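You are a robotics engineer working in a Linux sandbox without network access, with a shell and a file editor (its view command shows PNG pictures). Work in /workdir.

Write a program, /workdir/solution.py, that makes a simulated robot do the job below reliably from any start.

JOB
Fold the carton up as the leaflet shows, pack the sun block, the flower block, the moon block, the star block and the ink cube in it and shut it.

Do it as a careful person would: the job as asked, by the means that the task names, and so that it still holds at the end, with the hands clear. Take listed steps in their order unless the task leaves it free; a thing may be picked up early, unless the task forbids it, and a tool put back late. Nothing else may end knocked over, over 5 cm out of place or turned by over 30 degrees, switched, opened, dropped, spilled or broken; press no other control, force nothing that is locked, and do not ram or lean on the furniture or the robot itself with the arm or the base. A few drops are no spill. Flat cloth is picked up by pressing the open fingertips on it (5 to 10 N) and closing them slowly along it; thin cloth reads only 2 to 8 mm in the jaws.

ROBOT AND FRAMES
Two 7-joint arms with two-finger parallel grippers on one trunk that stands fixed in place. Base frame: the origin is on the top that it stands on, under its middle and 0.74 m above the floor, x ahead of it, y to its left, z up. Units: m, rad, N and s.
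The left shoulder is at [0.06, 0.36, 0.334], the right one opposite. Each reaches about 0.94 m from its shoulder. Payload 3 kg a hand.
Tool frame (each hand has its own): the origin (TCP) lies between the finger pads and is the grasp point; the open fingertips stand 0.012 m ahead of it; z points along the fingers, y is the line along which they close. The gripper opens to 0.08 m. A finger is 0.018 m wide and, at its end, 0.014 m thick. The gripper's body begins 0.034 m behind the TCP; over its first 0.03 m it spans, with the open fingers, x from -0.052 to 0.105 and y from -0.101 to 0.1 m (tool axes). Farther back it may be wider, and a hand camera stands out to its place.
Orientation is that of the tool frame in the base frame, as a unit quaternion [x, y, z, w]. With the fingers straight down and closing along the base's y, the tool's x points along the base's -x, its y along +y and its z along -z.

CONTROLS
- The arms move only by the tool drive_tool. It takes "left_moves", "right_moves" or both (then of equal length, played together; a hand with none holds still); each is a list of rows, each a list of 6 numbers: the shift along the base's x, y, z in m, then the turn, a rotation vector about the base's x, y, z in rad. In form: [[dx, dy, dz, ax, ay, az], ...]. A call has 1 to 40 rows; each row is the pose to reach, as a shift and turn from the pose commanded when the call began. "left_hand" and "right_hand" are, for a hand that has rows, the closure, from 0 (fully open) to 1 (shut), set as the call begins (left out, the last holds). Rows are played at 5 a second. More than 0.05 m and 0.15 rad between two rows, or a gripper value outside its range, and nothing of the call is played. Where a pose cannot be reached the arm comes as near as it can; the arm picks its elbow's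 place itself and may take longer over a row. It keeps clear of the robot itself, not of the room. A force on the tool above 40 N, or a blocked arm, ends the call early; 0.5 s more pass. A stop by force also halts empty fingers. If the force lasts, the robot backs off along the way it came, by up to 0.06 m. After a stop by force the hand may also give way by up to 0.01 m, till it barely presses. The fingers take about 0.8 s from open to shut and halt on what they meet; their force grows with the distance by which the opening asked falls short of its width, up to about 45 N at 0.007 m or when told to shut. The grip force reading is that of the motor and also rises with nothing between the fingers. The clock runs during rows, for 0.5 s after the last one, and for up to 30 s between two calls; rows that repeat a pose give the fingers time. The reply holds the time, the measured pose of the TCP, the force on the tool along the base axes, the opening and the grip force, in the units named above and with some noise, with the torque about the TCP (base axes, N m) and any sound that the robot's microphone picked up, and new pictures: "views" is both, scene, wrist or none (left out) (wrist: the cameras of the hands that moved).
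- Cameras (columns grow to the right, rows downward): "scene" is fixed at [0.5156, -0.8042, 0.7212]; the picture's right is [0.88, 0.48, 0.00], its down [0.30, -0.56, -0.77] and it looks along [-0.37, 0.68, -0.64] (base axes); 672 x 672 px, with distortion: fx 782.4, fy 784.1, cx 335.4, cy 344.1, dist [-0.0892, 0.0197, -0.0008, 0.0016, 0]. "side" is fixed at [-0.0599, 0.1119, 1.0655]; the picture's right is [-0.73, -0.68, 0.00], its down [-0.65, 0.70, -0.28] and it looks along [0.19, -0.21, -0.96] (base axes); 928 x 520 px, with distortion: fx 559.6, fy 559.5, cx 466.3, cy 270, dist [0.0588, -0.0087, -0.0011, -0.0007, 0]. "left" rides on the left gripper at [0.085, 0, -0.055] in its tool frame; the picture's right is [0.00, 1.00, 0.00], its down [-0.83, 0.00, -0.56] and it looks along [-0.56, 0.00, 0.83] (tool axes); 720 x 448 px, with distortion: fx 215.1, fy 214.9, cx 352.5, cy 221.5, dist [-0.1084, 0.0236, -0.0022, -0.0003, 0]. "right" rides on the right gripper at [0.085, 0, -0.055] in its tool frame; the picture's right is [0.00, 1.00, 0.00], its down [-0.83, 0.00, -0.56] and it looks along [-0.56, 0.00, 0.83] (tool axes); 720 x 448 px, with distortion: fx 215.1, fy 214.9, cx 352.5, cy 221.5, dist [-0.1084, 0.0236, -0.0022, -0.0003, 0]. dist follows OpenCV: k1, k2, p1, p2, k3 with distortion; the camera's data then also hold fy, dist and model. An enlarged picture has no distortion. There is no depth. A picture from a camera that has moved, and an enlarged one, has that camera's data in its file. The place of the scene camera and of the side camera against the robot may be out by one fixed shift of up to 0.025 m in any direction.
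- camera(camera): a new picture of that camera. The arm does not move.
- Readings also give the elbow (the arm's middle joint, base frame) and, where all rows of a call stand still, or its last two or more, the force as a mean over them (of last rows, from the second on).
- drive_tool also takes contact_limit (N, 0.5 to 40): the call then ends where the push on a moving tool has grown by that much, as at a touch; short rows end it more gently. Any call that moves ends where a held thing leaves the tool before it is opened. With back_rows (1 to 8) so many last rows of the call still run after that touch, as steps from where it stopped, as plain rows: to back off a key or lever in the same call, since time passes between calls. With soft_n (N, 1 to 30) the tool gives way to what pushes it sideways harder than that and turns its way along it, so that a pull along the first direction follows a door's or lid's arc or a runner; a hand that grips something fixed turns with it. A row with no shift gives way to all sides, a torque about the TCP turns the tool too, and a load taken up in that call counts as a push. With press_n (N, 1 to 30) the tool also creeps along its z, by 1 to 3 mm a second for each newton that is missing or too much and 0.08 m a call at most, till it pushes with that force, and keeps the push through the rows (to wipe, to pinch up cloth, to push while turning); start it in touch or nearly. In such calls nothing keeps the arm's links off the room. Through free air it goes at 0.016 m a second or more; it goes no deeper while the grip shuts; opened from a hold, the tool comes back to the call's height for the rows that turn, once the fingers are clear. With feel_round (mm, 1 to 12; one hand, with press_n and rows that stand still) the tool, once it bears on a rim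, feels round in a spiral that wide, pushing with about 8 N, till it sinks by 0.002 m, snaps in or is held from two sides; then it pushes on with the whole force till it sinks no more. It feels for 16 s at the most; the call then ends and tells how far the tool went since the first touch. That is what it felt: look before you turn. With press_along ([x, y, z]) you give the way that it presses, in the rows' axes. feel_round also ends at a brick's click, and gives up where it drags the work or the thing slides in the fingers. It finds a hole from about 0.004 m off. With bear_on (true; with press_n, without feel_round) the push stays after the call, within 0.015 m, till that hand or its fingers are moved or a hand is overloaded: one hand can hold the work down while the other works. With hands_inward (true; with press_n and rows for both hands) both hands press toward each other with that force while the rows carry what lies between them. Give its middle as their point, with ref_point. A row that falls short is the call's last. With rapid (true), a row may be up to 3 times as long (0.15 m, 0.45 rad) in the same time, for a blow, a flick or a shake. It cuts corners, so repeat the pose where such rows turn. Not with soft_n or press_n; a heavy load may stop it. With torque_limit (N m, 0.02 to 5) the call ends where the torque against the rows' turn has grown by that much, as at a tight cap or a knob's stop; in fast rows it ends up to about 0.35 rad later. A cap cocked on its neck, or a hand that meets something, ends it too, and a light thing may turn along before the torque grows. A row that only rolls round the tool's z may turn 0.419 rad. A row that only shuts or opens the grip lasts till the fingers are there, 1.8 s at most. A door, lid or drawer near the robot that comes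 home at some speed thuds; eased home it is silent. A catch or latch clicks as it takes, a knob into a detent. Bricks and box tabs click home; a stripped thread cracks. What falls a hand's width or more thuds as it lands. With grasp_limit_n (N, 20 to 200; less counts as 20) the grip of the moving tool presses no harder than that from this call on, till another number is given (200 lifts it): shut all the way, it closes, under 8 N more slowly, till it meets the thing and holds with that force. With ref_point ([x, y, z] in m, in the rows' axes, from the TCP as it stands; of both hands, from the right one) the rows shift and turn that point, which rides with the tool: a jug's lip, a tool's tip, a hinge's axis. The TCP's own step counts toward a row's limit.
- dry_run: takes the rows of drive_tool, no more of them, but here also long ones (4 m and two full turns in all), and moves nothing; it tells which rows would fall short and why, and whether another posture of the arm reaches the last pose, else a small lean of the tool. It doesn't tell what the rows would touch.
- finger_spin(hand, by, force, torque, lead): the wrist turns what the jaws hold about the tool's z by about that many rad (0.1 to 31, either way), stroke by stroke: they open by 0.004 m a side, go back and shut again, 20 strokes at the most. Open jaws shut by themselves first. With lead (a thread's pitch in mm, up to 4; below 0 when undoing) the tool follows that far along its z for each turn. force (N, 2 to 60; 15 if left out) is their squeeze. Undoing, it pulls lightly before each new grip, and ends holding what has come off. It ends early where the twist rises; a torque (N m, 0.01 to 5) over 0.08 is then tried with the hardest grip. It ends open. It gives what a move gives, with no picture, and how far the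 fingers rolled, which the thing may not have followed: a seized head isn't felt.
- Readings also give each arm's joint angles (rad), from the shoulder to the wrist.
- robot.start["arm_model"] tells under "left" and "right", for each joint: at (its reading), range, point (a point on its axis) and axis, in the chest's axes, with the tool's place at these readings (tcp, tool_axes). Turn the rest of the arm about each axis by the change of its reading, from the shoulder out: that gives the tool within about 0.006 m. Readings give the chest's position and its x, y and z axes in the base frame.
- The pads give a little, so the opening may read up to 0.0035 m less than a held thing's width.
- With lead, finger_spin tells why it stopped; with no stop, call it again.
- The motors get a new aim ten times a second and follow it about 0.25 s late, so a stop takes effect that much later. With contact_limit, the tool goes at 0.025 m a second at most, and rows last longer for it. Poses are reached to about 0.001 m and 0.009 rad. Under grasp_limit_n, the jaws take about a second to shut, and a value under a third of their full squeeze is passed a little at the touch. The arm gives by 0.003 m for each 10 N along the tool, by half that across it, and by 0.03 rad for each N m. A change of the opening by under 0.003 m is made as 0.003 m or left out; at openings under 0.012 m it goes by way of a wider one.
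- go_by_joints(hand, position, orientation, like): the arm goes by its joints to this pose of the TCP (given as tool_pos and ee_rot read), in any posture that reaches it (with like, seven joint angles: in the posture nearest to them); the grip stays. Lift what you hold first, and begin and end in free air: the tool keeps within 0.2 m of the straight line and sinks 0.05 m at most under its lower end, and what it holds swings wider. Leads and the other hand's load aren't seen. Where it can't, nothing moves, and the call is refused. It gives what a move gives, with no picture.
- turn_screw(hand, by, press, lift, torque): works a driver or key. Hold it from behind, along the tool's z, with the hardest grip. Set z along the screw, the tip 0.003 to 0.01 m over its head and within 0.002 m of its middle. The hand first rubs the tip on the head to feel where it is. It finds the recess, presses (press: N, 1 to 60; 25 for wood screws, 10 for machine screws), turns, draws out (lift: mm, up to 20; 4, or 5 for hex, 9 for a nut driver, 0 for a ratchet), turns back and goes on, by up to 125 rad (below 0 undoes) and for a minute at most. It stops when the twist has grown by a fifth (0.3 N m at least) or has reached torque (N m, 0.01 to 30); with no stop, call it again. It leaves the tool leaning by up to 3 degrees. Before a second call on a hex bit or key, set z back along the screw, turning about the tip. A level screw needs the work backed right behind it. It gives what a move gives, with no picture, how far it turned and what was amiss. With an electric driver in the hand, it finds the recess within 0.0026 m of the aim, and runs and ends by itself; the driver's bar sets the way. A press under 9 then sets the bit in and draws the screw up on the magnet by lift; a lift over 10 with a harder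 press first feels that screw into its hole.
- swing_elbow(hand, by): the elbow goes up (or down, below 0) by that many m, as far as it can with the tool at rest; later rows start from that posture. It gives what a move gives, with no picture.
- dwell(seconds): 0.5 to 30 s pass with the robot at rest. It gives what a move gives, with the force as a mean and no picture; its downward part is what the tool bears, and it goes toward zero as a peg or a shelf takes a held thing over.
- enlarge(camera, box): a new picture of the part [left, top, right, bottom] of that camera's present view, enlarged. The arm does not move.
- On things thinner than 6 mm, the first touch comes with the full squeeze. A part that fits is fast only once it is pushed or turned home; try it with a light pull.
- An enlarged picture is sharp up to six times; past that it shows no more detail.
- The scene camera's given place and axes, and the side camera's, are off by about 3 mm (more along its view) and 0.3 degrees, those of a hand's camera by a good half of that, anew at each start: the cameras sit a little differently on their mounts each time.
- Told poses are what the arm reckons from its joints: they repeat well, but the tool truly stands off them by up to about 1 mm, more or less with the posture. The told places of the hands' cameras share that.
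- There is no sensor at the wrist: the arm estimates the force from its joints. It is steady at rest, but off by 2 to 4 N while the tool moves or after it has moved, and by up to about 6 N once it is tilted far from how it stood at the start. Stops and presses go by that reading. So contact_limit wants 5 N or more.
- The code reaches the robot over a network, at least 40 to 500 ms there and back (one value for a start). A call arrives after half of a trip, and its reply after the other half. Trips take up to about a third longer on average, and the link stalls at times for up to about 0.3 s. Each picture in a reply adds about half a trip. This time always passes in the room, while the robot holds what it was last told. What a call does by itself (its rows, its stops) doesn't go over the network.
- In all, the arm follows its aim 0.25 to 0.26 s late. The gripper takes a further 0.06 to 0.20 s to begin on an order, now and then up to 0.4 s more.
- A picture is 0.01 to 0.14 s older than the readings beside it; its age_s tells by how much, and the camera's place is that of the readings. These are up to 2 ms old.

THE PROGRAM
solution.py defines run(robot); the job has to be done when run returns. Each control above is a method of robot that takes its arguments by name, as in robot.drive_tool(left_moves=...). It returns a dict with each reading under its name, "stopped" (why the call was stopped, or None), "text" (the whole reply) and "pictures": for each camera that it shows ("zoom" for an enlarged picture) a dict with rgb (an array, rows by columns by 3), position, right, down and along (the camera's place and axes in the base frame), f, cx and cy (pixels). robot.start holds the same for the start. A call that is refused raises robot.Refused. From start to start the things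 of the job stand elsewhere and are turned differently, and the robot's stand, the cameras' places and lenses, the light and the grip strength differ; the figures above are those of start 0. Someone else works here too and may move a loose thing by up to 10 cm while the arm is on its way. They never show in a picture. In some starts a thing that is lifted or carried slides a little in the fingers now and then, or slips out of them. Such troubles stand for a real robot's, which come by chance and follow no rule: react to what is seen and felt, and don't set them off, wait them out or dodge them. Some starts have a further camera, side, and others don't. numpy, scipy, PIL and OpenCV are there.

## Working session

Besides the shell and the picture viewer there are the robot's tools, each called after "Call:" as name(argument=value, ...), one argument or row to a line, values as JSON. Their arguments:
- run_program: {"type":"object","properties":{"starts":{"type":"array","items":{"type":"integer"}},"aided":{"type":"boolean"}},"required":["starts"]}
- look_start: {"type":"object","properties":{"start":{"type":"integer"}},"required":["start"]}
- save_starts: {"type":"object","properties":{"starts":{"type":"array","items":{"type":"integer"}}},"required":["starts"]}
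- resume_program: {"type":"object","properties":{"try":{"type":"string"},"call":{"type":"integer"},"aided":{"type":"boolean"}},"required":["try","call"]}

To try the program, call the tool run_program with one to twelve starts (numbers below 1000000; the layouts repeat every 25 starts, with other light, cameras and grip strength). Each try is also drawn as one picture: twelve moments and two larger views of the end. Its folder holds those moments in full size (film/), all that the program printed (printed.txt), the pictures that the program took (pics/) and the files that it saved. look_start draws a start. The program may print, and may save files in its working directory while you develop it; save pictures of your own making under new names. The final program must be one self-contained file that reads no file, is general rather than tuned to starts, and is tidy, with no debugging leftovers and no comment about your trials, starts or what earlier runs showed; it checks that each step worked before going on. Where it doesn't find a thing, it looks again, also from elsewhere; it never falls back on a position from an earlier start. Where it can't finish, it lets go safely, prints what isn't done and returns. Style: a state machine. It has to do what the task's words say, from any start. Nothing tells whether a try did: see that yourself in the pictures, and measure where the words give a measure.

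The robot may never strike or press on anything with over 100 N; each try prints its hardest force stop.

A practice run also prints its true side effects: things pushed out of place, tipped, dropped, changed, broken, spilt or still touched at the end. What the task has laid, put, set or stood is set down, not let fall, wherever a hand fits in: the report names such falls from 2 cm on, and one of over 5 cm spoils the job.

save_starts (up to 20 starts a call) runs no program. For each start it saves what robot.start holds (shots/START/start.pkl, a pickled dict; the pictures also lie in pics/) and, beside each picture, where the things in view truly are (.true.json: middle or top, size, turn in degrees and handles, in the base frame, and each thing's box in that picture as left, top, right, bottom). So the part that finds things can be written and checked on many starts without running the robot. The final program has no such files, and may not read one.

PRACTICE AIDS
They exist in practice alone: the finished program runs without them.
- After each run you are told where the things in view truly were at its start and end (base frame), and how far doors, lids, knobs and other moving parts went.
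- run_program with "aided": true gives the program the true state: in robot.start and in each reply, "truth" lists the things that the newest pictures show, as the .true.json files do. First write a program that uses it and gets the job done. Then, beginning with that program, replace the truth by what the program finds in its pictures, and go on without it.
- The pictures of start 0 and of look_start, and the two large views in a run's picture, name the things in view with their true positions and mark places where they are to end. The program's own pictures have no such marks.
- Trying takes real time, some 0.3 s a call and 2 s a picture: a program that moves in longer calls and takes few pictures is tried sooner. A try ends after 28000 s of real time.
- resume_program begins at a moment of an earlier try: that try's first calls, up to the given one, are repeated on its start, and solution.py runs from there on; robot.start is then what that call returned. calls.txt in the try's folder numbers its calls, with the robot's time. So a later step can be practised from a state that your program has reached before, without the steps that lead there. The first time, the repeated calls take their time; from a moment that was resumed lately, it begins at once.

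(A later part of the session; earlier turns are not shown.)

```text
truly, at the end (base frame, m): carton middle [0.196, -0.067, 0.002], turned -167.0 degrees; sun block middle [0.215, -0.027, 0.013], turned -78.0 degrees; carton inside top [0.196, -0.069, 0.003], turned -167.0 degrees; flower block middle [0.158, -0.035, 0.013], turned 13.0 degrees; moon block middle [0.222, -0.063, 0.013], turned 12.0 degrees; star block middle [0.168, -0.075, 0.013], turned 11.0 degrees; ink cube middle [0.203, -0.105, 0.013], turned -77.0 degrees; box folding leaflet middle [0.484, -0.202, 0.133], turned -79.0 degrees; fabric ink pad middle [0.506, -0.622, 0.015], turned -84.0 degrees; folded yellow t-shirt middle [0.163, -0.635, 0.031], turned -89.0 degrees; folded yellow t-shirt middle [0.173, -0.631, 0.01], turned -91.0 degrees; green tray middle [0.508, -0.66, 0.008], turned -87.0 degrees; fabric stamp middle [0.51, -0.7, 0.035], turned -90.0 degrees; carton left lid wing middle [0.271, -0.054, 0.032], turned to 92.0 degrees (shut 90.0, open 0.0); carton left back ear middle [0.264, -0.122, 0.026], turned to 89.4 degrees (shut 90.0, open 0.0); carton left side middle [0.275, -0.049, 0.026], turned to 89.8 degrees (shut 90.0, open 0.0)
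truly, parts that move: carton left lid wing turns from 90 (shut) to 0 (open) degrees: 0 at the start, 0 to 154.4 on the way, 92 at the end; carton left back ear turns from 90 (shut) to 0 (open) degrees: 0 at the start, -0.8 to 143.9 on the way, 89.4 at the end; carton left side turns from 90 (shut) to 0 (open) degrees: -0 at the start, -0 to 134.9 on the way, 89.8 at the end; carton lid flap turns from 90 (shut) to 0 (open) degrees: 0 at the start, 0 to 117.4 on the way, 87.2 at the end; carton lid turns from 90 (shut) to 0 (open) degrees: 0 at the start, -1.8 to 92.6 on the way, 92.4 at the end; carton right lid wing turns from 90 (shut) to 0 (open) degrees: 0 at the start, 0 to 149.7 on the way, 89.1 at the end; carton left front ear turns from 90 (shut) to 0 (open) degrees: -0 at the start, -0.8 to 140.7 on the way, 89.6 at the end; carton wall top turns from 90 (shut) to 0 (open) degrees: -0 at the start, -0.2 to 97.8 on the way, 89.6 at the end

start 323: the program ran to its end; ended at 1079 s after 519 calls; force stops 0; side effects: order tray was pushed out of place; picture: runs/107_start323/film.png
truly, at the start (base frame, m): carton middle [0.167, -0.09, 0.002], turned 160.0 degrees; sun block middle [0.045, 0.144, 0.014], turned -91.0 degrees; carton inside top [0.167, -0.092, 0.003], turned 160.0 degrees; flower block middle [0.106, 0.142, 0.014], turned -91.0 degrees; moon block middle [0.228, 0.14, 0.014], turned -91.0 degrees; star block middle [0.289, 0.139, 0.014], turned -91.0 degrees; ink cube middle [0.167, 0.141, 0.014], turned -91.0 degrees; box folding leaflet middle [0.462, -0.05, 0.133], turned -87.0 degrees; yellow t-shirt middle [0.481, 0.35, 0.036], its own corners (two of the hem, then the upper outer ends) [[0.402, 0.345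, 0.005], [0.474, 0.353, 0.005], [0.53, 0.251, 0.005], [0.426, 0.426, 0.005]], the middle of its top edge [0.565, 0.327, 0.009], 20% lying open; blue basket middle [0.478, 0.34, 0.04], turned -90.0 degrees; carton left front ear middle [0.3, -0.035, 0.002], turned to -0.0 degrees (shut 90.0, open 0.0); carton left side middle [0.267, -0.127, 0.002], turned to -0.0 degrees (shut 90.0, open 0.0); carton inner wall middle [0.219, 0.052, 0.002], turned to 0.0 degrees (shut 90.0, open 0.0); carton wall top middle [0.21, 0.026, 0.002], turned to -0.0 degrees (shut 90.0, open 0.0); carton left back ear middle [0.234, -0.217, 0.002], turned to 0.0 degrees (shut 90.0, open 0.0); carton front wall middle [0.2, 0.0, 0.002], turned to -0.0 degrees (shut 90.0, open 0.0)
truly, at the end (base frame, m): carton middle [0.282, -0.05, 0.002], turned -165.0 degrees; sun block middle [0.298, -0.01, 0.013], turned -76.0 degrees; carton inside top [0.282, -0.052, 0.003], turned -165.0 degrees; flower block middle [0.242, -0.018, 0.013], turned -165.0 degrees; moon block middle [0.308, -0.046, 0.013], turned 15.0 degrees; star block middle [0.252, -0.058, 0.013], turned 14.0 degrees; ink cube middle [0.285, -0.061, 0.027], turned 104.0 degrees; carton lid flap middle [0.341, -0.271, 0.109], turned to 68.8 degrees (shut 90.0, open 0.0); fabric ink pad middle [0.506, -0.572, 0.015], turned -84.0 degrees; folded yellow t-shirt middle [0.163, -0.585, 0.031], turned -89.0 degrees; carton right lid wing middle [0.251, -0.231, 0.075], turned to 89.9 degrees (shut 90.0, open 0.0); carton lid middle [0.327, -0.217, 0.057], turned to -0.5 degrees (shut 90.0, open 0.0); folded yellow t-shirt middle [0.173, -0.581, 0.01], turned -91.0 degrees; fabric stamp middle [0.51, -0.65, 0.035], turned -90.0 degrees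; green tray middle [0.508, -0.61, 0.008], turned -87.0 degrees; carton left lid wing middle [0.398, -0.191, 0.075], turned to 93.0 degrees (shut 90.0, open 0.0)
truly, parts that move: carton left front ear turns from 90 (shut) to 0 (open) degrees: -0 at the start, -1.5 to 141.8 on the way, 89.6 at the end; carton left side turns from 90 (shut) to 0 (open) degrees: -0 at the start, -0 to 135.6 on the way, 89.6 at the end; carton inner wall turns from 90 (shut) to 0 (open) degrees: 0 at the start, 0 to 107 on the way, 89.3 at the end; carton wall top turns from 90 (shut) to 0 (open) degrees: -0 at the start, -0.2 to 98.1 on the way, 89.8 at the end; carton left back ear turns from 90 (shut) to 0 (open) degrees: 0 at the start, -1.5 to 140.9 on the way, 84.1 at the end; carton front wall turns from 90 (shut) to 0 (open) degrees: -0 at the start, -0 to 90.6 on the way, 89.4 at the end; carton right front ear turns from 90 (shut) to 0 (open) degrees: -0 at the start, -0.4 to 151.1 on the way, 89.6 at the end; carton left lid wing turns from 90 (shut) to 0 (open) degrees: 0 at the start, 0 to 156.1 on the way, 93 at the end

start 325: the program ran to its end; ended at 1112 s after 506 calls; force stops 1, the hardest at 42 N; side effects: none; picture: runs/107_start325/film.png
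truly, at the start (base frame, m): carton middle [0.136, -0.174, 0.002], turned 165.0 degrees; sun block middle [0.053, 0.096, 0.014], turned -85.0 degrees; carton inside top [0.136, -0.175, 0.003], turned 165.0 degrees; flower block middle [0.114, 0.101, 0.014], turned -85.0 degrees; moon block middle [0.236, 0.111, 0.014], turned -85.0 degrees; star block middle [0.296, 0.116, 0.014], turned -85.0 degrees; ink cube middle [0.175, 0.106, 0.014], turned -85.0 degrees; yellow t-shirt middle [0.481, 0.299, 0.036], its own corners (two of the hem, then the upper outer ends) [[0.402, 0.295, 0.005], [0.474, 0.303, 0.005], [0.53, 0.201, 0.005], [0.426, 0.376, 0.005]], the middle of its top edge [0.565, 0.276, 0.009], 20% lying open; box folding leaflet middle [0.461, -0.238, 0.133], turned -96.0 degrees; blue basket middle [0.478, 0.29, 0.04], turned -90.0 degrees
truly, at the end (base frame, m): carton middle [0.195, -0.066, 0.002], turned -167.0 degrees; sun block middle [0.216, -0.026, 0.013], turned -77.0 degrees; carton inside top [0.196, -0.068, 0.003], turned -167.0 degrees; flower block middle [0.163, -0.038, 0.013], turned -77.0 degrees; moon block middle [0.224, -0.055, 0.013], turned 103.0 degrees; star block middle [0.13, -0.047, 0.013], turned -66.0 degrees; ink cube middle [0.17, -0.073, 0.013], turned -77.0 degrees; box folding leaflet middle [0.466, -0.24, 0.133], turned -95.0 degrees; fabric ink pad middle [0.506, -0.622, 0.015], turned -84.0 degrees; folded yellow t-shirt middle [0.163, -0.635, 0.031], turned -89.0 degrees; folded yellow t-shirt middle [0.173, -0.631, 0.01], turned -91.0 degrees; green tray middle [0.508, -0.66, 0.008], turned -87.0 degrees; fabric stamp middle [0.51, -0.7, 0.035], turned -90.0 degrees; carton left back ear middle [0.264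, -0.121, 0.026], turned to 89.4 degrees (shut 90.0, open 0.0); carton left lid wing middle [0.271, -0.053, 0.029], turned to 92.6 degrees (shut 90.0, open 0.0); carton left side middle [0.275, -0.048, 0.026], turned to 89.7 degrees (shut 90.0, open 0.0)
truly, parts that move: carton left front ear turns from 90 (shut) to 0 (open) degrees: -0 at the start, -2.1 to 141.8 on the way, 89.6 at the end; carton left lid wing turns from 90 (shut) to 0 (open) degrees: 0 at the start, 0 to 157.2 on the way, 92.6 at the end; carton inner wall turns from 90 (shut) to 0 (open) degrees: 0 at the start, 0 to 106.5 on the way, 85.1 at the end; carton wall top turns from 90 (shut) to 0 (open) degrees: -0 at the start, -0.3 to 98.4 on the way, 94.1 at the end; carton front wall turns from 90 (shut) to 0 (open) degrees: -0 at the start, -0 to 90.6 on the way, 89.4 at the end; carton left back ear turns from 90 (shut) to 0 (open) degrees: 0 at the start, -2.2 to 142.1 on the way, 89.4 at the end; carton lid flap turns from 90 (shut) to 0 (open) degrees: 0 at the start, 0 to 116.4 on the way, 85.1 at the end; carton right front ear turns from 90 (shut) to 0 (open) degrees: -0 at the start, -0.7 to 151.7 on the way, 89.6 at the end

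start 327: the program ran to its end; ended at 1192 s after 511 calls; force stops 0; side effects: star block was let fall 5 cm into its place; picture: runs/107_start327/film.png
truly, at the start (base frame, m): carton middle [0.129, -0.153, 0.002], turned -179.0 degrees; sun block middle [0.042, 0.113, 0.014], turned -88.0 degrees; carton inside top [0.129, -0.154, 0.003], turned -179.0 degrees; flower block middle [0.103, 0.115, 0.014], turned -88.0 degrees; moon block middle [0.225, 0.12, 0.014], turned -88.0 degrees; star block middle [0.286, 0.122, 0.014], turned -88.0 degrees; ink cube middle [0.164, 0.118, 0.014], turned -88.0 degrees; box folding leaflet middle [0.473, -0.155, 0.133], turned -84.0 degrees; yellow t-shirt middle [0.481, 0.299, 0.036], its own corners (two of the hem, then the upper outer ends) [[0.402, 0.295, 0.005], [0.474, 0.303, 0.005], [0.53, 0.201, 0.005], [0.426, 0.376, 0.005]], the middle of its top edge [0.565, 0.276, 0.009], 20% lying open; blue basket middle [0.478, 0.29, 0.04], turned -90.0 degrees; carton left front ear middle [0.233, -0.053, 0.002], turned to -0.0 degrees (shut 90.0, open 0.0); carton left side middle [0.235, -0.15, 0.002], turned to -0.0 degrees (shut 90.0, open 0.0)
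truly, at the end (base frame, m): carton middle [0.196, -0.071, 0.002], turned -165.0 degrees; sun block middle [0.217, -0.034, 0.018], turned -76.0 degrees; carton inside top [0.196, -0.073, 0.003], turned -165.0 degrees; flower block middle [0.16, -0.043, 0.013], turned -75.0 degrees; moon block middle [0.224, -0.067, 0.013], turned 15.0 degrees; star block middle [0.176, -0.111, 0.013], turned 14.0 degrees; ink cube middle [0.17, -0.079, 0.013], turned -76.0 degrees; box folding leaflet middle [0.477, -0.154, 0.133], turned -83.0 degrees; fabric ink pad middle [0.506, -0.622, 0.015], turned -84.0 degrees; folded yellow t-shirt middle [0.163, -0.635, 0.031], turned -89.0 degrees; folded yellow t-shirt middle [0.173, -0.631, 0.01], turned -91.0 degrees; green tray middle [0.508, -0.66, 0.008], turned -87.0 degrees; fabric stamp middle [0.51, -0.7, 0.035], turned -90.0 degrees; carton left lid wing middle [0.271, -0.056, 0.031], turned to 92.4 degrees (shut 90.0, open 0.0); carton left back ear middle [0.266, -0.123, 0.026], turned to 89.4 degrees (shut 90.0, open 0.0); carton left side middle [0.275, -0.05, 0.026], turned to 89.5 degrees (shut 90.0, open 0.0)
truly, parts that move: carton left front ear turns from 90 (shut) to 0 (open) degrees: -0 at the start, -1.6 to 141.1 on the way, 89.6 at the end; carton left side turns from 90 (shut) to 0 (open) degrees: -0 at the start, -0 to 135.7 on the way, 89.5 at the end; carton left lid wing turns from 90 (shut) to 0 (open) degrees: 0 at the start, 0 to 155.2 on the way, 92.4 at the end; carton inner wall turns from 90 (shut) to 0 (open) degrees: 0 at the start, 0 to 107.2 on the way, 89.3 at the end; carton wall top turns from 90 (shut) to 0 (open) degrees: -0 at the start, -0.3 to 98.2 on the way, 89.9 at the end; carton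 front wall turns from 90 (shut) to 0 (open) degrees: -0 at the start, -0 to 90.6 on the way, 89.4 at the end; carton lid flap turns from 90 (shut) to 0 (open) degrees: 0 at the start, 0 to 115.3 on the way, 86.5 at the end; carton lid turns from 90 (shut) to 0 (open) degrees: 0 at the start, -1.7 to 93.3 on the way, 93.1 at the end

start 328: the program ran to its end; ended at 1168 s after 528 calls; force stops 0; side effects: order tray was pushed out of place; picture: runs/107_start328/film.png
truly, at the start (base frame, m): carton middle [0.146, -0.139, 0.002], turned 166.0 degrees; sun block middle [0.027, 0.115, 0.014], turned -92.0 degrees; carton inside top [0.146, -0.141, 0.003], turned 166.0 degrees; flower block middle [0.088, 0.113, 0.014], turned -92.0 degrees; moon block middle [0.21, 0.11, 0.014], turned -92.0 degrees; star block middle [0.271, 0.108, 0.014], turned -92.0 degrees; ink cube middle [0.149, 0.112, 0.014], turned -92.0 degrees; box folding leaflet middle [0.452, -0.194, 0.133], turned -100.0 degrees; yellow t-shirt middle [0.481, 0.3, 0.036], its own corners (two of the hem, then the upper outer ends) [[0.402, 0.295, 0.005], [0.474, 0.303, 0.005], [0.53, 0.201, 0.005], [0.426, 0.376, 0.005]], the middle of its top edge [0.565, 0.277, 0.009], 20% lying open; blue basket middle [0.478, 0.29, 0.04], turned -90.0 degrees; carton left side middle [0.249, -0.164, 0.002], turned to -0.0 degrees (shut 90.0, open 0.0); carton left front ear middle [0.272, -0.07, 0.002], turned to -0.0 degrees (shut 90.0, open 0.0); carton left back ear middle [0.226, -0.257, 0.002], turned to 0.0 degrees (shut 90.0, open 0.0); carton left lid wing middle [0.194, -0.347, 0.002], turned to 0.0 degrees (shut 90.0, open 0.0)
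truly, at the end (base frame, m): carton middle [0.278, -0.048, 0.002], turned -165.0 degrees; sun block middle [0.297, -0.007, 0.013], turned -76.0 degrees; carton inside top [0.278, -0.05, 0.003], turned -165.0 degrees; flower block middle [0.244, -0.023, 0.013], turned -75.0 degrees; moon block middle [0.306, -0.041, 0.013], turned 105.0 degrees; star block middle [0.252, -0.056, 0.013], turned 15.0 degrees; ink cube middle [0.194, 0.212, 0.014], turned -91.0 degrees; carton lid flap middle [0.338, -0.271, 0.106], turned to 69.0 degrees (shut 90.0, open 0.0); carton right lid wing middle [0.248, -0.231, 0.073], turned to 90.7 degrees (shut 90.0, open 0.0); fabric ink pad middle [0.506, -0.622, 0.015], turned -84.0 degrees; carton lid middle [0.323, -0.216, 0.055], turned to -0.5 degrees (shut 90.0, open 0.0); folded yellow t-shirt middle [0.163, -0.635, 0.031], turned -89.0 degrees; carton left lid wing middle [0.395, -0.191, 0.073], turned to 92.2 degrees (shut 90.0, open 0.0); folded yellow t-shirt middle [0.173, -0.631, 0.01], turned -91.0 degrees; green tray middle [0.508, -0.66, 0.008], turned -87.0 degrees; fabric stamp middle [0.51, -0.7, 0.035], turned -90.0 degrees
truly, parts that move: carton left side turns from 90 (shut) to 0 (open) degrees: -0 at the start, -0 to 135.2 on the way, 89.7 at the end; carton left front ear turns from 90 (shut) to 0 (open) degrees: -0 at the start, -1 to 141 on the way, 89.6 at the end; carton left back ear turns from 90 (shut) to 0 (open) degrees: 0 at the start, -1.1 to 142.6 on the way, 84 at the end; carton left lid wing turns from 90 (shut) to 0 (open) degrees: 0 at the start, 0 to 154.7 on the way, 92.2 at the end; carton inner wall turns from 90 (shut) to 0 (open) degrees: 0 at the start, 0 to 107.7 on the way, 89.4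 at the end; carton wall top turns from 90 (shut) to 0 (open) degrees: -0 at the start, -0.3 to 97.5 on the way, 89.8 at the end; carton front wall turns from 90 (shut) to 0 (open) degrees: -0 at the start, -0 to 90.6 on the way, 89.4 at the end; carton right front ear turns from 90 (shut) to 0 (open) degrees: -0 at the start, -1.3 to 151.9 on the way, 89.6 at the end

start 329: the program ran to its end; ended at 1275 s after 482 calls; force stops 0; side effects: order tray was pushed out of place; block flower was dropped, not set down; flower block was let fall 6 cm into its place; picture: runs/107_start329/film.png
truly, at the start (base frame, m): carton middle [0.123, -0.158, 0.002], turned 151.0 degrees; sun block middle [0.071, 0.113, 0.014], turned -91.0 degrees; carton inside top [0.122, -0.16, 0.003], turned 151.0 degrees; flower block middle [0.132, 0.112, 0.014], turned -91.0 degrees; moon block middle [0.254, 0.109, 0.014], turned -91.0 degrees; star block middle [0.315, 0.107, 0.014], turned -91.0 degrees; ink cube middle [0.193, 0.11, 0.014], turned -91.0 degrees; yellow t-shirt middle [0.481, 0.299, 0.036], its own corners (two of the hem, then the upper outer ends) [[0.402, 0.295, 0.005], [0.474, 0.303, 0.005], [0.53, 0.201, 0.005], [0.426, 0.376, 0.005]], the middle of its top edge [0.565, 0.276, 0.009], 20% lying open; blue basket middle [0.478, 0.29, 0.04], turned -90.0 degrees; box folding leaflet middle [0.423, -0.196, 0.133], turned -90.0 degrees
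truly, at the end (base frame, m): carton middle [0.28, -0.051, 0.002], turned -165.0 degrees; sun block middle [0.297, -0.01, 0.013], turned -74.0 degrees; carton inside top [0.28, -0.053, 0.003], turned -165.0 degrees; flower block middle [0.239, -0.016, 0.018], turned -80.0 degrees; moon block middle [0.307, -0.048, 0.013], turned 15.0 degrees; star block middle [0.253, -0.062, 0.013], turned 15.0 degrees; ink cube middle [0.261, 0.014, 0.062], turned -75.0 degrees; carton lid flap middle [0.34, -0.269, 0.112], turned to 68.2 degrees (shut 90.0, open 0.0); carton right lid wing middle [0.25, -0.231, 0.077], turned to 90.8 degrees (shut 90.0, open 0.0); carton lid middle [0.325, -0.217, 0.059], turned to -0.2 degrees (shut 90.0, open 0.0); fabric ink pad middle [0.506, -0.622, 0.015], turned -84.0 degrees; folded yellow t-shirt middle [0.163, -0.635, 0.031], turned -89.0 degrees; carton left lid wing middle [0.397, -0.19, 0.077], turned to 93.2 degrees (shut 90.0, open 0.0); folded yellow t-shirt middle [0.173, -0.631, 0.01], turned -91.0 degrees; green tray middle [0.508, -0.66, 0.008], turned -87.0 degrees; fabric stamp middle [0.51, -0.7, 0.035], turned -90.0 degrees
truly, parts that move: carton inner wall turns from 90 (shut) to 0 (open) degrees: 0 at the start, 0 to 109.3 on the way, 89.4 at the end; carton wall top turns from 90 (shut) to 0 (open) degrees: -0 at the start, -0.2 to 97.5 on the way, 89.7 at the end; carton front wall turns from 90 (shut) to 0 (open) degrees: -0 at the start, -0 to 90.6 on the way, 89.4 at the end; carton left front ear turns from 90 (shut) to 0 (open) degrees: -0 at the start, -1.3 to 140.8 on the way, 89.6 at the end; carton right front ear turns from 90 (shut) to 0 (open) degrees: -0 at the start, -1 to 152.4 on the way, 89.6 at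 the end; carton left lid wing turns from 90 (shut) to 0 (open) degrees: 0 at the start, 0 to 156.2 on the way, 93.2 at the end; carton left back ear turns from 90 (shut) to 0 (open) degrees: 0 at the start, -1.4 to 140.8 on the way, 84.4 at the end; carton left side turns from 90 (shut) to 0 (open) degrees: -0 at the start, -0 to 135.4 on the way, 89.7 at the end

start 332: the program ran to its end; ended at 1092 s after 481 calls; force stops 0; side effects: none; picture: runs/107_start332/film.png
truly, at the start (base frame, m): carton middle [0.107, -0.189, 0.002], turned 162.0 degrees; sun block middle [0.035, 0.104, 0.014], turned -85.0 degrees; carton inside top [0.107, -0.19, 0.003], turned 162.0 degrees; flower block middle [0.096, 0.109, 0.014], turned -85.0 degrees; moon block middle [0.218, 0.119, 0.014], turned -85.0 degrees; star block middle [0.278, 0.125, 0.014], turned -85.0 degrees; ink cube middle [0.157, 0.114, 0.014], turned -85.0 degrees; yellow t-shirt middle [0.481, 0.299, 0.036], its own corners (two of the hem, then the upper outer ends) [[0.402, 0.295, 0.005], [0.474, 0.303, 0.005], [0.53, 0.201, 0.005], [0.426, 0.376, 0.005]], the middle of its top edge [0.565, 0.276, 0.009], 20% lying open; blue basket middle [0.478, 0.29, 0.04], turned -90.0 degrees; box folding leaflet middle [0.401, -0.256, 0.133], turned -92.0 degrees
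truly, at the end (base frame, m): carton middle [0.194, -0.078, 0.002], turned -166.0 degrees; sun block middle [0.211, -0.037, 0.013], turned -77.0 degrees; carton inside top [0.194, -0.079, 0.003], turned -166.0 degrees; flower block middle [0.157, -0.051, 0.013], turned -77.0 degrees; moon block middle [0.219, -0.07, 0.013], turned 104.0 degrees; star block middle [0.166, -0.087, 0.013], turned 14.0 degrees; ink cube middle [0.2, -0.112, 0.013], turned 14.0 degrees; box folding leaflet middle [0.406, -0.255, 0.133], turned -91.0 degrees; fabric ink pad middle [0.506, -0.622, 0.015], turned -84.0 degrees; folded yellow t-shirt middle [0.163, -0.635, 0.031], turned -89.0 degrees; folded yellow t-shirt middle [0.173, -0.631, 0.01], turned -91.0 degrees; green tray middle [0.508, -0.66, 0.008], turned -87.0 degrees; fabric stamp middle [0.51, -0.7, 0.035], turned -90.0 degrees; carton left lid wing middle [0.268, -0.063, 0.033], turned to 93.9 degrees (shut 90.0, open 0.0); carton left back ear middle [0.263, -0.131, 0.026], turned to 89.4 degrees (shut 90.0, open 0.0); carton left side middle [0.273, -0.058, 0.026], turned to 89.8 degrees (shut 90.0, open 0.0)
truly, parts that move: carton inner wall turns from 90 (shut) to 0 (open) degrees: 0 at the start, 0 to 107.7 on the way, 89.3 at the end; carton wall top turns from 90 (shut) to 0 (open) degrees: -0 at the start, -0.3 to 97.1 on the way, 89.8 at the end; carton left front ear turns from 90 (shut) to 0 (open) degrees: -0 at the start, -1.7 to 140.9 on the way, 89.6 at the end; carton front wall turns from 90 (shut) to 0 (open) degrees: -0 at the start, -0 to 90.6 on the way, 89.4 at the end; carton left lid wing turns from 90 (shut) to 0 (open) degrees: 0 at the start, 0 to 157.8 on the way, 93.9 at the end; carton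 left back ear turns from 90 (shut) to 0 (open) degrees: 0 at the start, -1.7 to 143 on the way, 89.4 at the end; carton left side turns from 90 (shut) to 0 (open) degrees: -0 at the start, -0 to 135.7 on the way, 89.8 at the end; carton right front ear turns from 90 (shut) to 0 (open) degrees: -0 at the start, -0.1 to 150.9 on the way, 89.6 at the end

start 426: the program ran to its end; ended at 963 s after 428 calls; force stops 0; side effects: block moon was dropped, not set down; moon block was let fall 6 cm into its place; picture: runs/107_start426/film.png
truly, at the start (base frame, m): carton middle [0.144, 0.151, 0.002], turned -4.0 degrees; sun block middle [0.251, -0.142, 0.014], turned 88.0 degrees; carton inside top [0.144, 0.153, 0.003], turned -4.0 degrees; flower block middle [0.19, -0.14, 0.014], turned 88.0 degrees; moon block middle [0.068, -0.134, 0.014], turned 88.0 degrees; star block middle [0.007, -0.132, 0.014], turned 88.0 degrees; ink cube middle [0.129, -0.137, 0.014], turned 88.0 degrees; desk fan speed dial middle [0.65, -0.705, 0.107], turned to 0.0 degrees (shut 0.0, open 120.0); desk fan vanes middle [0.65, -0.733, 0.325], turned to 0.0 degrees (shut 0.0, open 180.0); desk fan middle [0.65, -0.775, 0.26], turned 180.0 degrees
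truly, at the end (base frame, m): carton middle [0.195, 0.042, 0.002], turned -17.0 degrees; sun block middle [0.214, -0.002, 0.013], turned -17.0 degrees; carton inside top [0.196, 0.044, 0.003], turned -17.0 degrees; flower block middle [0.161, 0.016, 0.013], turned -17.0 degrees; moon block middle [0.225, 0.035, 0.013], turned 73.0 degrees; star block middle [0.171, 0.052, 0.013], turned 72.0 degrees; ink cube middle [0.209, 0.077, 0.013], turned 72.0 degrees; folded yellow t-shirt middle [0.087, 0.585, 0.031], turned 91.0 degrees; folded yellow t-shirt middle [0.077, 0.581, 0.01], turned 89.0 degrees; carton right front ear middle [0.224, -0.039, 0.025], turned to 89.6 degrees (shut 90.0, open 0.0); carton wall top middle [0.175, -0.023, 0.051], turned to 89.6 degrees (shut 90.0, open 0.0); order tray middle [0.129, -0.136, 0.005], turned 177.0 degrees
truly, parts that move: desk fan speed dial turns from 0 (shut) to 120 (open) degrees: 0 at the start, 0 to 0 on the way, 0 at the end; desk fan vanes turns from 0 (shut) to 180 (open) degrees: 0 at the start, 0 to 0 on the way, 0 at the end; carton right front ear turns from 90 (shut) to 0 (open) degrees: -0 at the start, -2 to 142.8 on the way, 89.6 at the end; carton inner wall turns from 90 (shut) to 0 (open) degrees: 0 at the start, 0 to 106.3 on the way, 89.6 at the end; carton wall top turns from 90 (shut) to 0 (open) degrees: -0 at the start, -0.1 to 96.6 on the way, 89.6 at the end; carton front wall turns from 90 (shut) to 0 (open) degrees: -0 at the start, -0.1 to 90.6 on the way, 89.4 at the end; carton right side turns from 90 (shut) to 0 (open) degrees: -0 at the start, -0 to 136 on the way, 91.4 at the end; carton right lid wing turns from 90 (shut) to 0 (open) degrees: 0 at the start, 0 to 157.9 on the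 way, 94.1 at the end

start 449: the program ran to its end; ended at 1273 s after 557 calls; force stops 0; side effects: order tray was pushed out of place; flower block was let fall 4 cm into its place; picture: runs/107_start449/film.png
truly, at the start (base frame, m): carton middle [0.169, 0.13, 0.002], turned 15.0 degrees; sun block middle [0.24, -0.138, 0.014], turned 96.0 degrees; carton inside top [0.169, 0.132, 0.003], turned 15.0 degrees; flower block middle [0.179, -0.144, 0.014], turned 96.0 degrees; moon block middle [0.058, -0.155, 0.014], turned 96.0 degrees; star block middle [-0.003, -0.161, 0.014], turned 96.0 degrees; ink cube middle [0.119, -0.15, 0.014], turned 96.0 degrees; desk fan speed dial middle [0.65, -0.705, 0.107], turned to 0.0 degrees (shut 0.0, open 120.0); desk fan vanes middle [0.65, -0.733, 0.325], turned to 0.0 degrees (shut 0.0, open 180.0); desk fan middle [0.65, -0.775, 0.26], turned 180.0 degrees; carton right front ear middle [0.297, 0.064, 0.002], turned to -0.0 degrees (shut 90.0, open 0.0); carton right side middle [0.272, 0.158, 0.002], turned to 0.0 degrees (shut 90.0, open 0.0); right low cupboard door middle [0.702, -0.624, -0.1], turned to 0.0 degrees (shut 0.0, open 108.0)
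truly, at the end (base frame, m): carton middle [0.265, 0.027, 0.002], turned -17.0 degrees; sun block middle [0.281, -0.013, 0.013], turned -18.0 degrees; carton inside top [0.265, 0.029, 0.003], turned -17.0 degrees; flower block middle [0.225, -0.005, 0.018], turned -17.0 degrees; moon block middle [0.291, 0.02, 0.013], turned 71.0 degrees; star block middle [0.238, 0.038, 0.013], turned 72.0 degrees; ink cube middle [0.246, -0.036, 0.062], turned 71.0 degrees; carton lid flap middle [0.332, 0.243, 0.113], turned to 67.8 degrees (shut 90.0, open 0.0); desk fan vanes middle [0.65, -0.733, 0.325], turned to 0.0 degrees (shut 0.0, open 180.0); carton left lid wing middle [0.241, 0.208, 0.077], turned to 91.6 degrees (shut 90.0, open 0.0); desk fan middle [0.65, -0.775, 0.26], turned 180.0 degrees; carton lid middle [0.316, 0.191, 0.06], turned to -0.2 degrees (shut 90.0, open 0.0); carton right lid wing middle [0.386, 0.162, 0.077], turned to 94.7 degrees (shut 90.0, open 0.0); desk fan speed dial middle [0.65, -0.705, 0.107], turned to 0.0 degrees (shut 0.0, open 120.0); folded yellow t-shirt middle [0.087, 0.585, 0.031], turned 91.0 degrees; folded yellow t-shirt middle [0.077, 0.581, 0.01], turned 89.0 degrees
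truly, parts that move: desk fan speed dial turns from 0 (shut) to 120 (open) degrees: 0 at the start, 0 to 0 on the way, 0 at the end; desk fan vanes turns from 0 (shut) to 180 (open) degrees: 0 at the start, 0 to 0 on the way, 0 at the end; carton right front ear turns from 90 (shut) to 0 (open) degrees: -0 at the start, -2.3 to 142.6 on the way, 89.6 at the end; carton right side turns from 90 (shut) to 0 (open) degrees: 0 at the start, 0 to 136.3 on the way, 89.7 at the end; right low cupboard door turns from 0 (shut) to 108 (open) degrees: 0 at the start, 0 to 0 on the way, 0 at the end; carton inner wall turns from 90 (shut) to 0 (open) degrees: 0 at the start, 0 to 109.7 on the way, 88.8 at the end; carton wall top turns from 90 (shut) to 0 (open) degrees: -0 at the start, -0.2 to 97.1 on the way, 90.4 at the end; carton front wall turns from 90 (shut) to 0 (open) degrees: -0 at the start, -0.1 to 90.6 on the way, 89.4 at the end
```

```bash
cd /workdir; ./pk 107_start328 | head -80; wc -l src/*.py
```

```text
#273 STATE pack
#275   packed
#279    sun block [ 69.2 215.1 271.4] err [-1.8  2.1  2.4]
#291   packed sun [ -29.  -36. -181.]
#295    flower block [131.2 214.5 272.1] err [-1.8  1.5  3.1]
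#307   packed flow[  25.  -34. -179.] sun [ -29.  -36. -181.]
#311    moon block [253.9 212.  180.6] err [-1.1  0.   1.6]
#317   DROP -83
#317 Trouble: forced
#325   packed flow[  25.  -34. -179.] sun [ -29.  -36. -180.]
#333    moon block [279.4  70.1 293.3] err [  2.4 -52.9   2.3]
#336 Trouble: the fingers missed what they were to hold
#344   packed sun [ -29.  -36. -181.] flow[  26.  -34. -180.]
#352    moon block [276.9 129.9 199.7] err [ 0.9  1.9 -1.3]
#359 drive r=306,-42,27 F=-1,-1,-0 op=29 STOP stopped in row 8 :  changed by as much as was asked
#364   packed flow[  25.  -34. -179.] sun [ -29.  -36. -180.] ink [ -29.    1. -180.]
#372    moon block [312.2 181.5 271.4] err [  6.2 222.5 -13.6]
#374 drive r=312,182,47 F=-1,0,1 op=48 STOP stopped in row 2 :  changed by as much as was asked
#374 Trouble: a finger came down on a block
#382   packed flow[  26.  -33. -180.] sun [ -29.  -36. -181.] moon[-29.   0.  -1.]
#386    star block [315. 212. 180.] err [-1.  2.  1.]
#391 Trouble: the box has moved
#402   packed sun [ -29.  -36. -180.] flow[  26.  -34. -180.] ink [ -29.    1. -180.]
#410    moon block [313.6 181.4 269.9] err [  7.6 222.4 -15.1]
#412 drive r=314,182,47 F=-1,-1,0 op=49 STOP stopped in row 2 :  changed by as much as was asked
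#412 Trouble: a finger came down on a block
#420   packed flow[  25.  -34. -180.] sun [ -29.  -36. -181.] ink [ -29.    1. -180.]
#426 Trouble: the moon block is not to be seen
#433   packed flow[  26.  -34. -179.] sun [ -29.  -36. -180.] ink [ -29.    1. -180.]
#441    moon block [307.7 177.4 275. ] err [  1.7 218.4 -10. ]
#443 drive r=308,177,46 F=0,-1,1 op=48 STOP stopped in row 2 :  changed by as much as was asked
#443 Trouble: a finger came down on a block
#451   packed sun [ -29.  -36. -180.] flow[  26.  -33. -180.] moon[-29.   0.  -1.]
#455    star block [315. 212. 180.] err [-1.  1.  1.]
#467   packed star[  26.   -0. -180.] flow[  26.  -34. -179.] sun [ -29.  -36. -181.] ink [ -29.    1. -180.]
#473 Trouble: the moon block is not to be seen
#480   packed star[  25.    0. -180.] flow[  26.  -34. -179.] sun [ -29.  -36. -180.] ink [ -29.    1. -179.]
#486 Trouble: the moon block is not to be seen
#493   packed star[  26.    0. -180.] sun [ -29.  -36. -181.] flow[  26.  -33. -180.] ink [ -29.    2. -180.]
#499 Trouble: the moon block is not to be seen
#506   packed star[  26.    0. -180.] flow[  26.  -34. -179.] sun [ -29.  -36. -180.] ink [ -29.    2. -180.]
#512 Trouble: the moon block is not to be seen
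#519   packed star[  26.    0. -180.] flow[  26.  -34. -179.] sun [ -29.  -36. -180.] ink [ -29.    1. -180.]
#525 Trouble: the moon block is not to be seen
#528 Not done: pack the blocks; shut the lid; push the box back; put the tray back; put the leaflet back
  324 src/a_base.py
  183 src/b_view.py
  156 src/c2_eyes.py
  266 src/c_model.py
  478 src/d_steps.py
  198 src/e_job.py
  103 src/z_dev.py
 1708 total
```

```bash
cd /workdir; cat src/e_job.py; cat dev/x4.py
```

```text
State = namedtuple("State", "task visits")
STATES = {
    "survey": State("find the carton", 3),
    "clear_leaflet": State("slide the leaflet aside", 5),
    "clear_tray": State("slide the tray aside", 5),
    "place_blank": State("drag the blank between the arms", 16),
    "fold_sides": State("fold up the side walls", 6),
    "fold_ears": State("fold in the ears", 14),
    "fold_front": State("roll the front wall over and latch it", 6),
    "fold_wings": State("fold up the lid's wings", 8),
    "fold_back": State("fold up the back wall", 8),
    "fold_flap": State("fold the lid's flap", 6),
    "pack": State("pack the blocks", 20),
    "shut": State("shut the lid", 6),
    "move_box": State("push the box back", 5),
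    "return_tray": State("put the tray back", 5),
    "return_leaflet": State("put the leaflet back", 5),
}
MOST_TROUBLES = 12


class Job:
    """The state machine. A state looks first, and then either hands on to the next state or acts and is entered again."""

    def __init__(self, robot):
        self.arms = Arms(robot)
        self.carton = Carton()
        self.eyes = Eyes(self.arms, self.carton)
        self.hands = Hands(self.arms, self.carton)
        self.leaflet_home = self.tray_home = None
        self.lifted = []

    def standing(self, names, least, most=180):
        return all(least < self.carton.angle[name] < most for name in names)

    def brought_to(self, place, distance=8, angle=3):
        """Tells whether the carton is at a work place, and carries it there if not."""
        if self.carton.place.near(place, distance, angle):
            return True
        self.arms.rest("left")
        self.hands.carry(place)
        return False

    def survey(self):
        self.hands.table_end = self.eyes.survey()
        return "clear_leaflet" if self.hands.table_end > LEAFLET_ASIDE_X else "clear_tray"

    def clear_leaflet(self):
        now = self.eyes.leaflet()
        self.leaflet_home = self.leaflet_home or now
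        if now is None or now.x - LEAFLET_WIDTH / 2 * abs(sin(now.yaw)) > LEAFLET_ASIDE_X - 12:
            return "clear_tray"
        self.hands.slide_leaflet(now, Place(LEAFLET_ASIDE_X, now.y, 0))
        return "clear_leaflet"

    def clear_tray(self):
        now, blocks = self.eyes.tray()
        self.tray_home = self.tray_home or now
        if now.near(TRAY_ASIDE, 10, 4):
            return "place_blank"
        self.hands.slide_tray(now, TRAY_ASIDE, blocks.values())
        return "clear_tray"

    def place_blank(self):
        self.eyes.look()
        if self.carton.place.near(SIDES_PLACE, 10, 4):
            return "fold_sides"
        self.hands.drag_blank(SIDES_PLACE)
        return "place_blank"

    def fold_sides(self):
        self.eyes.look(SIDES)
        if self.standing(SIDES, 65):
            return "fold_ears"
        if not self.carton.place.near(SIDES_PLACE, 14, 5):
            return "place_blank"
        self.hands.fold_pair(SIDE_PAIR, SIDES_PLACE)
        return "fold_sides"

    def fold_ears(self):
        self.eyes.look([*SIDES, *EARS[FRONT].values(), *EARS[BACK].values()])
        for end, ears in EARS.items():
            flat = [side for side, name in ears.items() if not self.standing([name], 70)]
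            if flat:
                if self.brought_to(EARS_PLACE[end]):
                    self.hands.fold_ears(end, flat)
                return "fold_ears"
        return "fold_front"

    def fold_front(self):
        if self.arms.clicks >= 2:
            self.carton.latch()
            return "fold_wings"
        self.eyes.look(SIDES)
        self.arms.rest("left")
        if self.standing(["inner wall"], 60):
            self.hands.hold_for_front(31.5)
        else:
            self.hands.raise_front()
        self.hands.roll_front()
        self.hands.latch_front()
        return "fold_front"

    def fold_wings(self):
        self.eyes.look(WINGS)
        if self.standing(WINGS, 75):
            return "fold_back"
        if self.brought_to(WINGS_PLACE):
            self.hands.fold_pair(WING_PAIR)
        return "fold_wings"

    def fold_back(self):
        self.eyes.look(["back wall"], "right" if self.standing(["back wall"], 18) else "left")
        if self.standing(["back wall"], 18):
            return "fold_flap"
        if self.brought_to(ROCK_PLACE):
            self.arms.park_left()
            self.hands.fold_back()
        return "fold_back"

    def fold_flap(self):
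        self.arms.park_left()
        self.eyes.look(["back wall", "flap"] if self.standing(["flap"], 45) else ["back wall"], "right")
        if self.standing(["flap"], 55):
            return "pack"
        if self.brought_to(self.hands.pack_place, 20, 6):
            self.hands.fold_flap()
        return "fold_flap"

    def pack(self):
        self.arms.park_left()
        packed = self.eyes.packed(self.lifted)
        if not self.brought_to(self.hands.pack_place, 20, 6):
            return "pack"
        missing = [name for name in BLOCKS if name not in packed]
        if not missing:
            return "shut"
        name, spot = missing[0], free_spot(packed.values())
        block = self.eyes.block(name, self.lifted)
        self.lifted.append(name)
        self.hands.fetch(block, spot)
        if not self.eyes.box_stayed():
            raise Trouble("the box has moved")
        self.hands.set_down(spot)
        return "pack"

    def shut(self):
        if self.hands.lid_creased:
            self.eyes.look(["back wall", "lid"])
        else:
            self.eyes.look(["back wall"], "right")
        if self.standing(["back wall", "lid"], 80):
            return "move_box"
        self.hands.shut()
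        return "shut"

    def move_box(self):
        self.eyes.look()
        if self.carton.place.x < BOX_END_X + 25:
            return "return_tray"
        self.arms.rest("left")
        self.hands.push_box(self.carton.place.x - BOX_END_X)
        return "move_box"

    def return_tray(self):
        now, blocks = self.eyes.tray()
        if now.near(self.tray_home, 15, 6):
            return "return_leaflet"
        self.hands.slide_tray(now, self.tray_home, blocks.values())
        return "return_tray"

    def return_leaflet(self):
        home = self.leaflet_home
        now = home and self.eyes.leaflet()
        if now is None:
            return None
        overlap = home.local(block_of(self.carton.place, (-85, 85), (-76, 76), (0,)))[:, 0].max() + 10
        goal = Place(*home.point((max(0, overlap), 0, 0))[:2], home.yaw)
        if now.near(goal, 15, 6):
            return None
        self.hands.slide_leaflet(now, goal)
        return "return_leaflet"


def run(robot):
    job, visits = Job(robot), Counter()
    state = "survey"
    while state and visits[state] < STATES[state].visits and visits[Trouble] < MOST_TROUBLES:
        visits[state] += 1
        try:
            state = getattr(job, state)()
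        except Trouble as trouble:
            print(f"Trouble while trying to {STATES[state].task}: {trouble}")
            visits[Trouble] += 1
            job.arms.back_off()
    job.arms.back_off()
    if state:
        print("Not done:", "; ".join(step.task for step in list(STATES.values())[list(STATES).index(state):]))
_n=[0]; _fetch=Hands.fetch; _stay=Eyes.box_stayed; _block=Eyes.block
_V=[-150,-83,-68,None,-76,-60]
def _seed(arms): return int(abs(arms.robot.start['right_tool_pos'][0])*1e4)
def _fetch2(self,block,spot):
    arms=self.arms; _n[0]+=1; s=_seed(arms); go=arms.go
    if _n[0] not in (1+s%3,4+s//3%3): return _fetch(self,block,spot)
    def g(left=None,right=None,**kw):
        if kw.get('step')!=24: return go(left,right,**kw)
        v=_V[(s//9+_n[0])%6]
        if v==-150: go(right=[right[0],self.at((spot[0],v,38),90,12)],**kw)
        else: go(right=right[:-1]+[self.at((spot[0],spot[1] if v is None else v,76),90,12)],**kw)
        arms.jaws('right',44); arms.wait(1); print('  DROP',v); raise Trouble('forced')
    arms.go=g
    try: _fetch(self,block,spot)
    finally: arms.go=go
Hands.fetch=_fetch2
def _stay2(self):
    r=_stay(self); print('  stayed',r); return r and _n[0]!=7
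Eyes.box_stayed=_stay2
```

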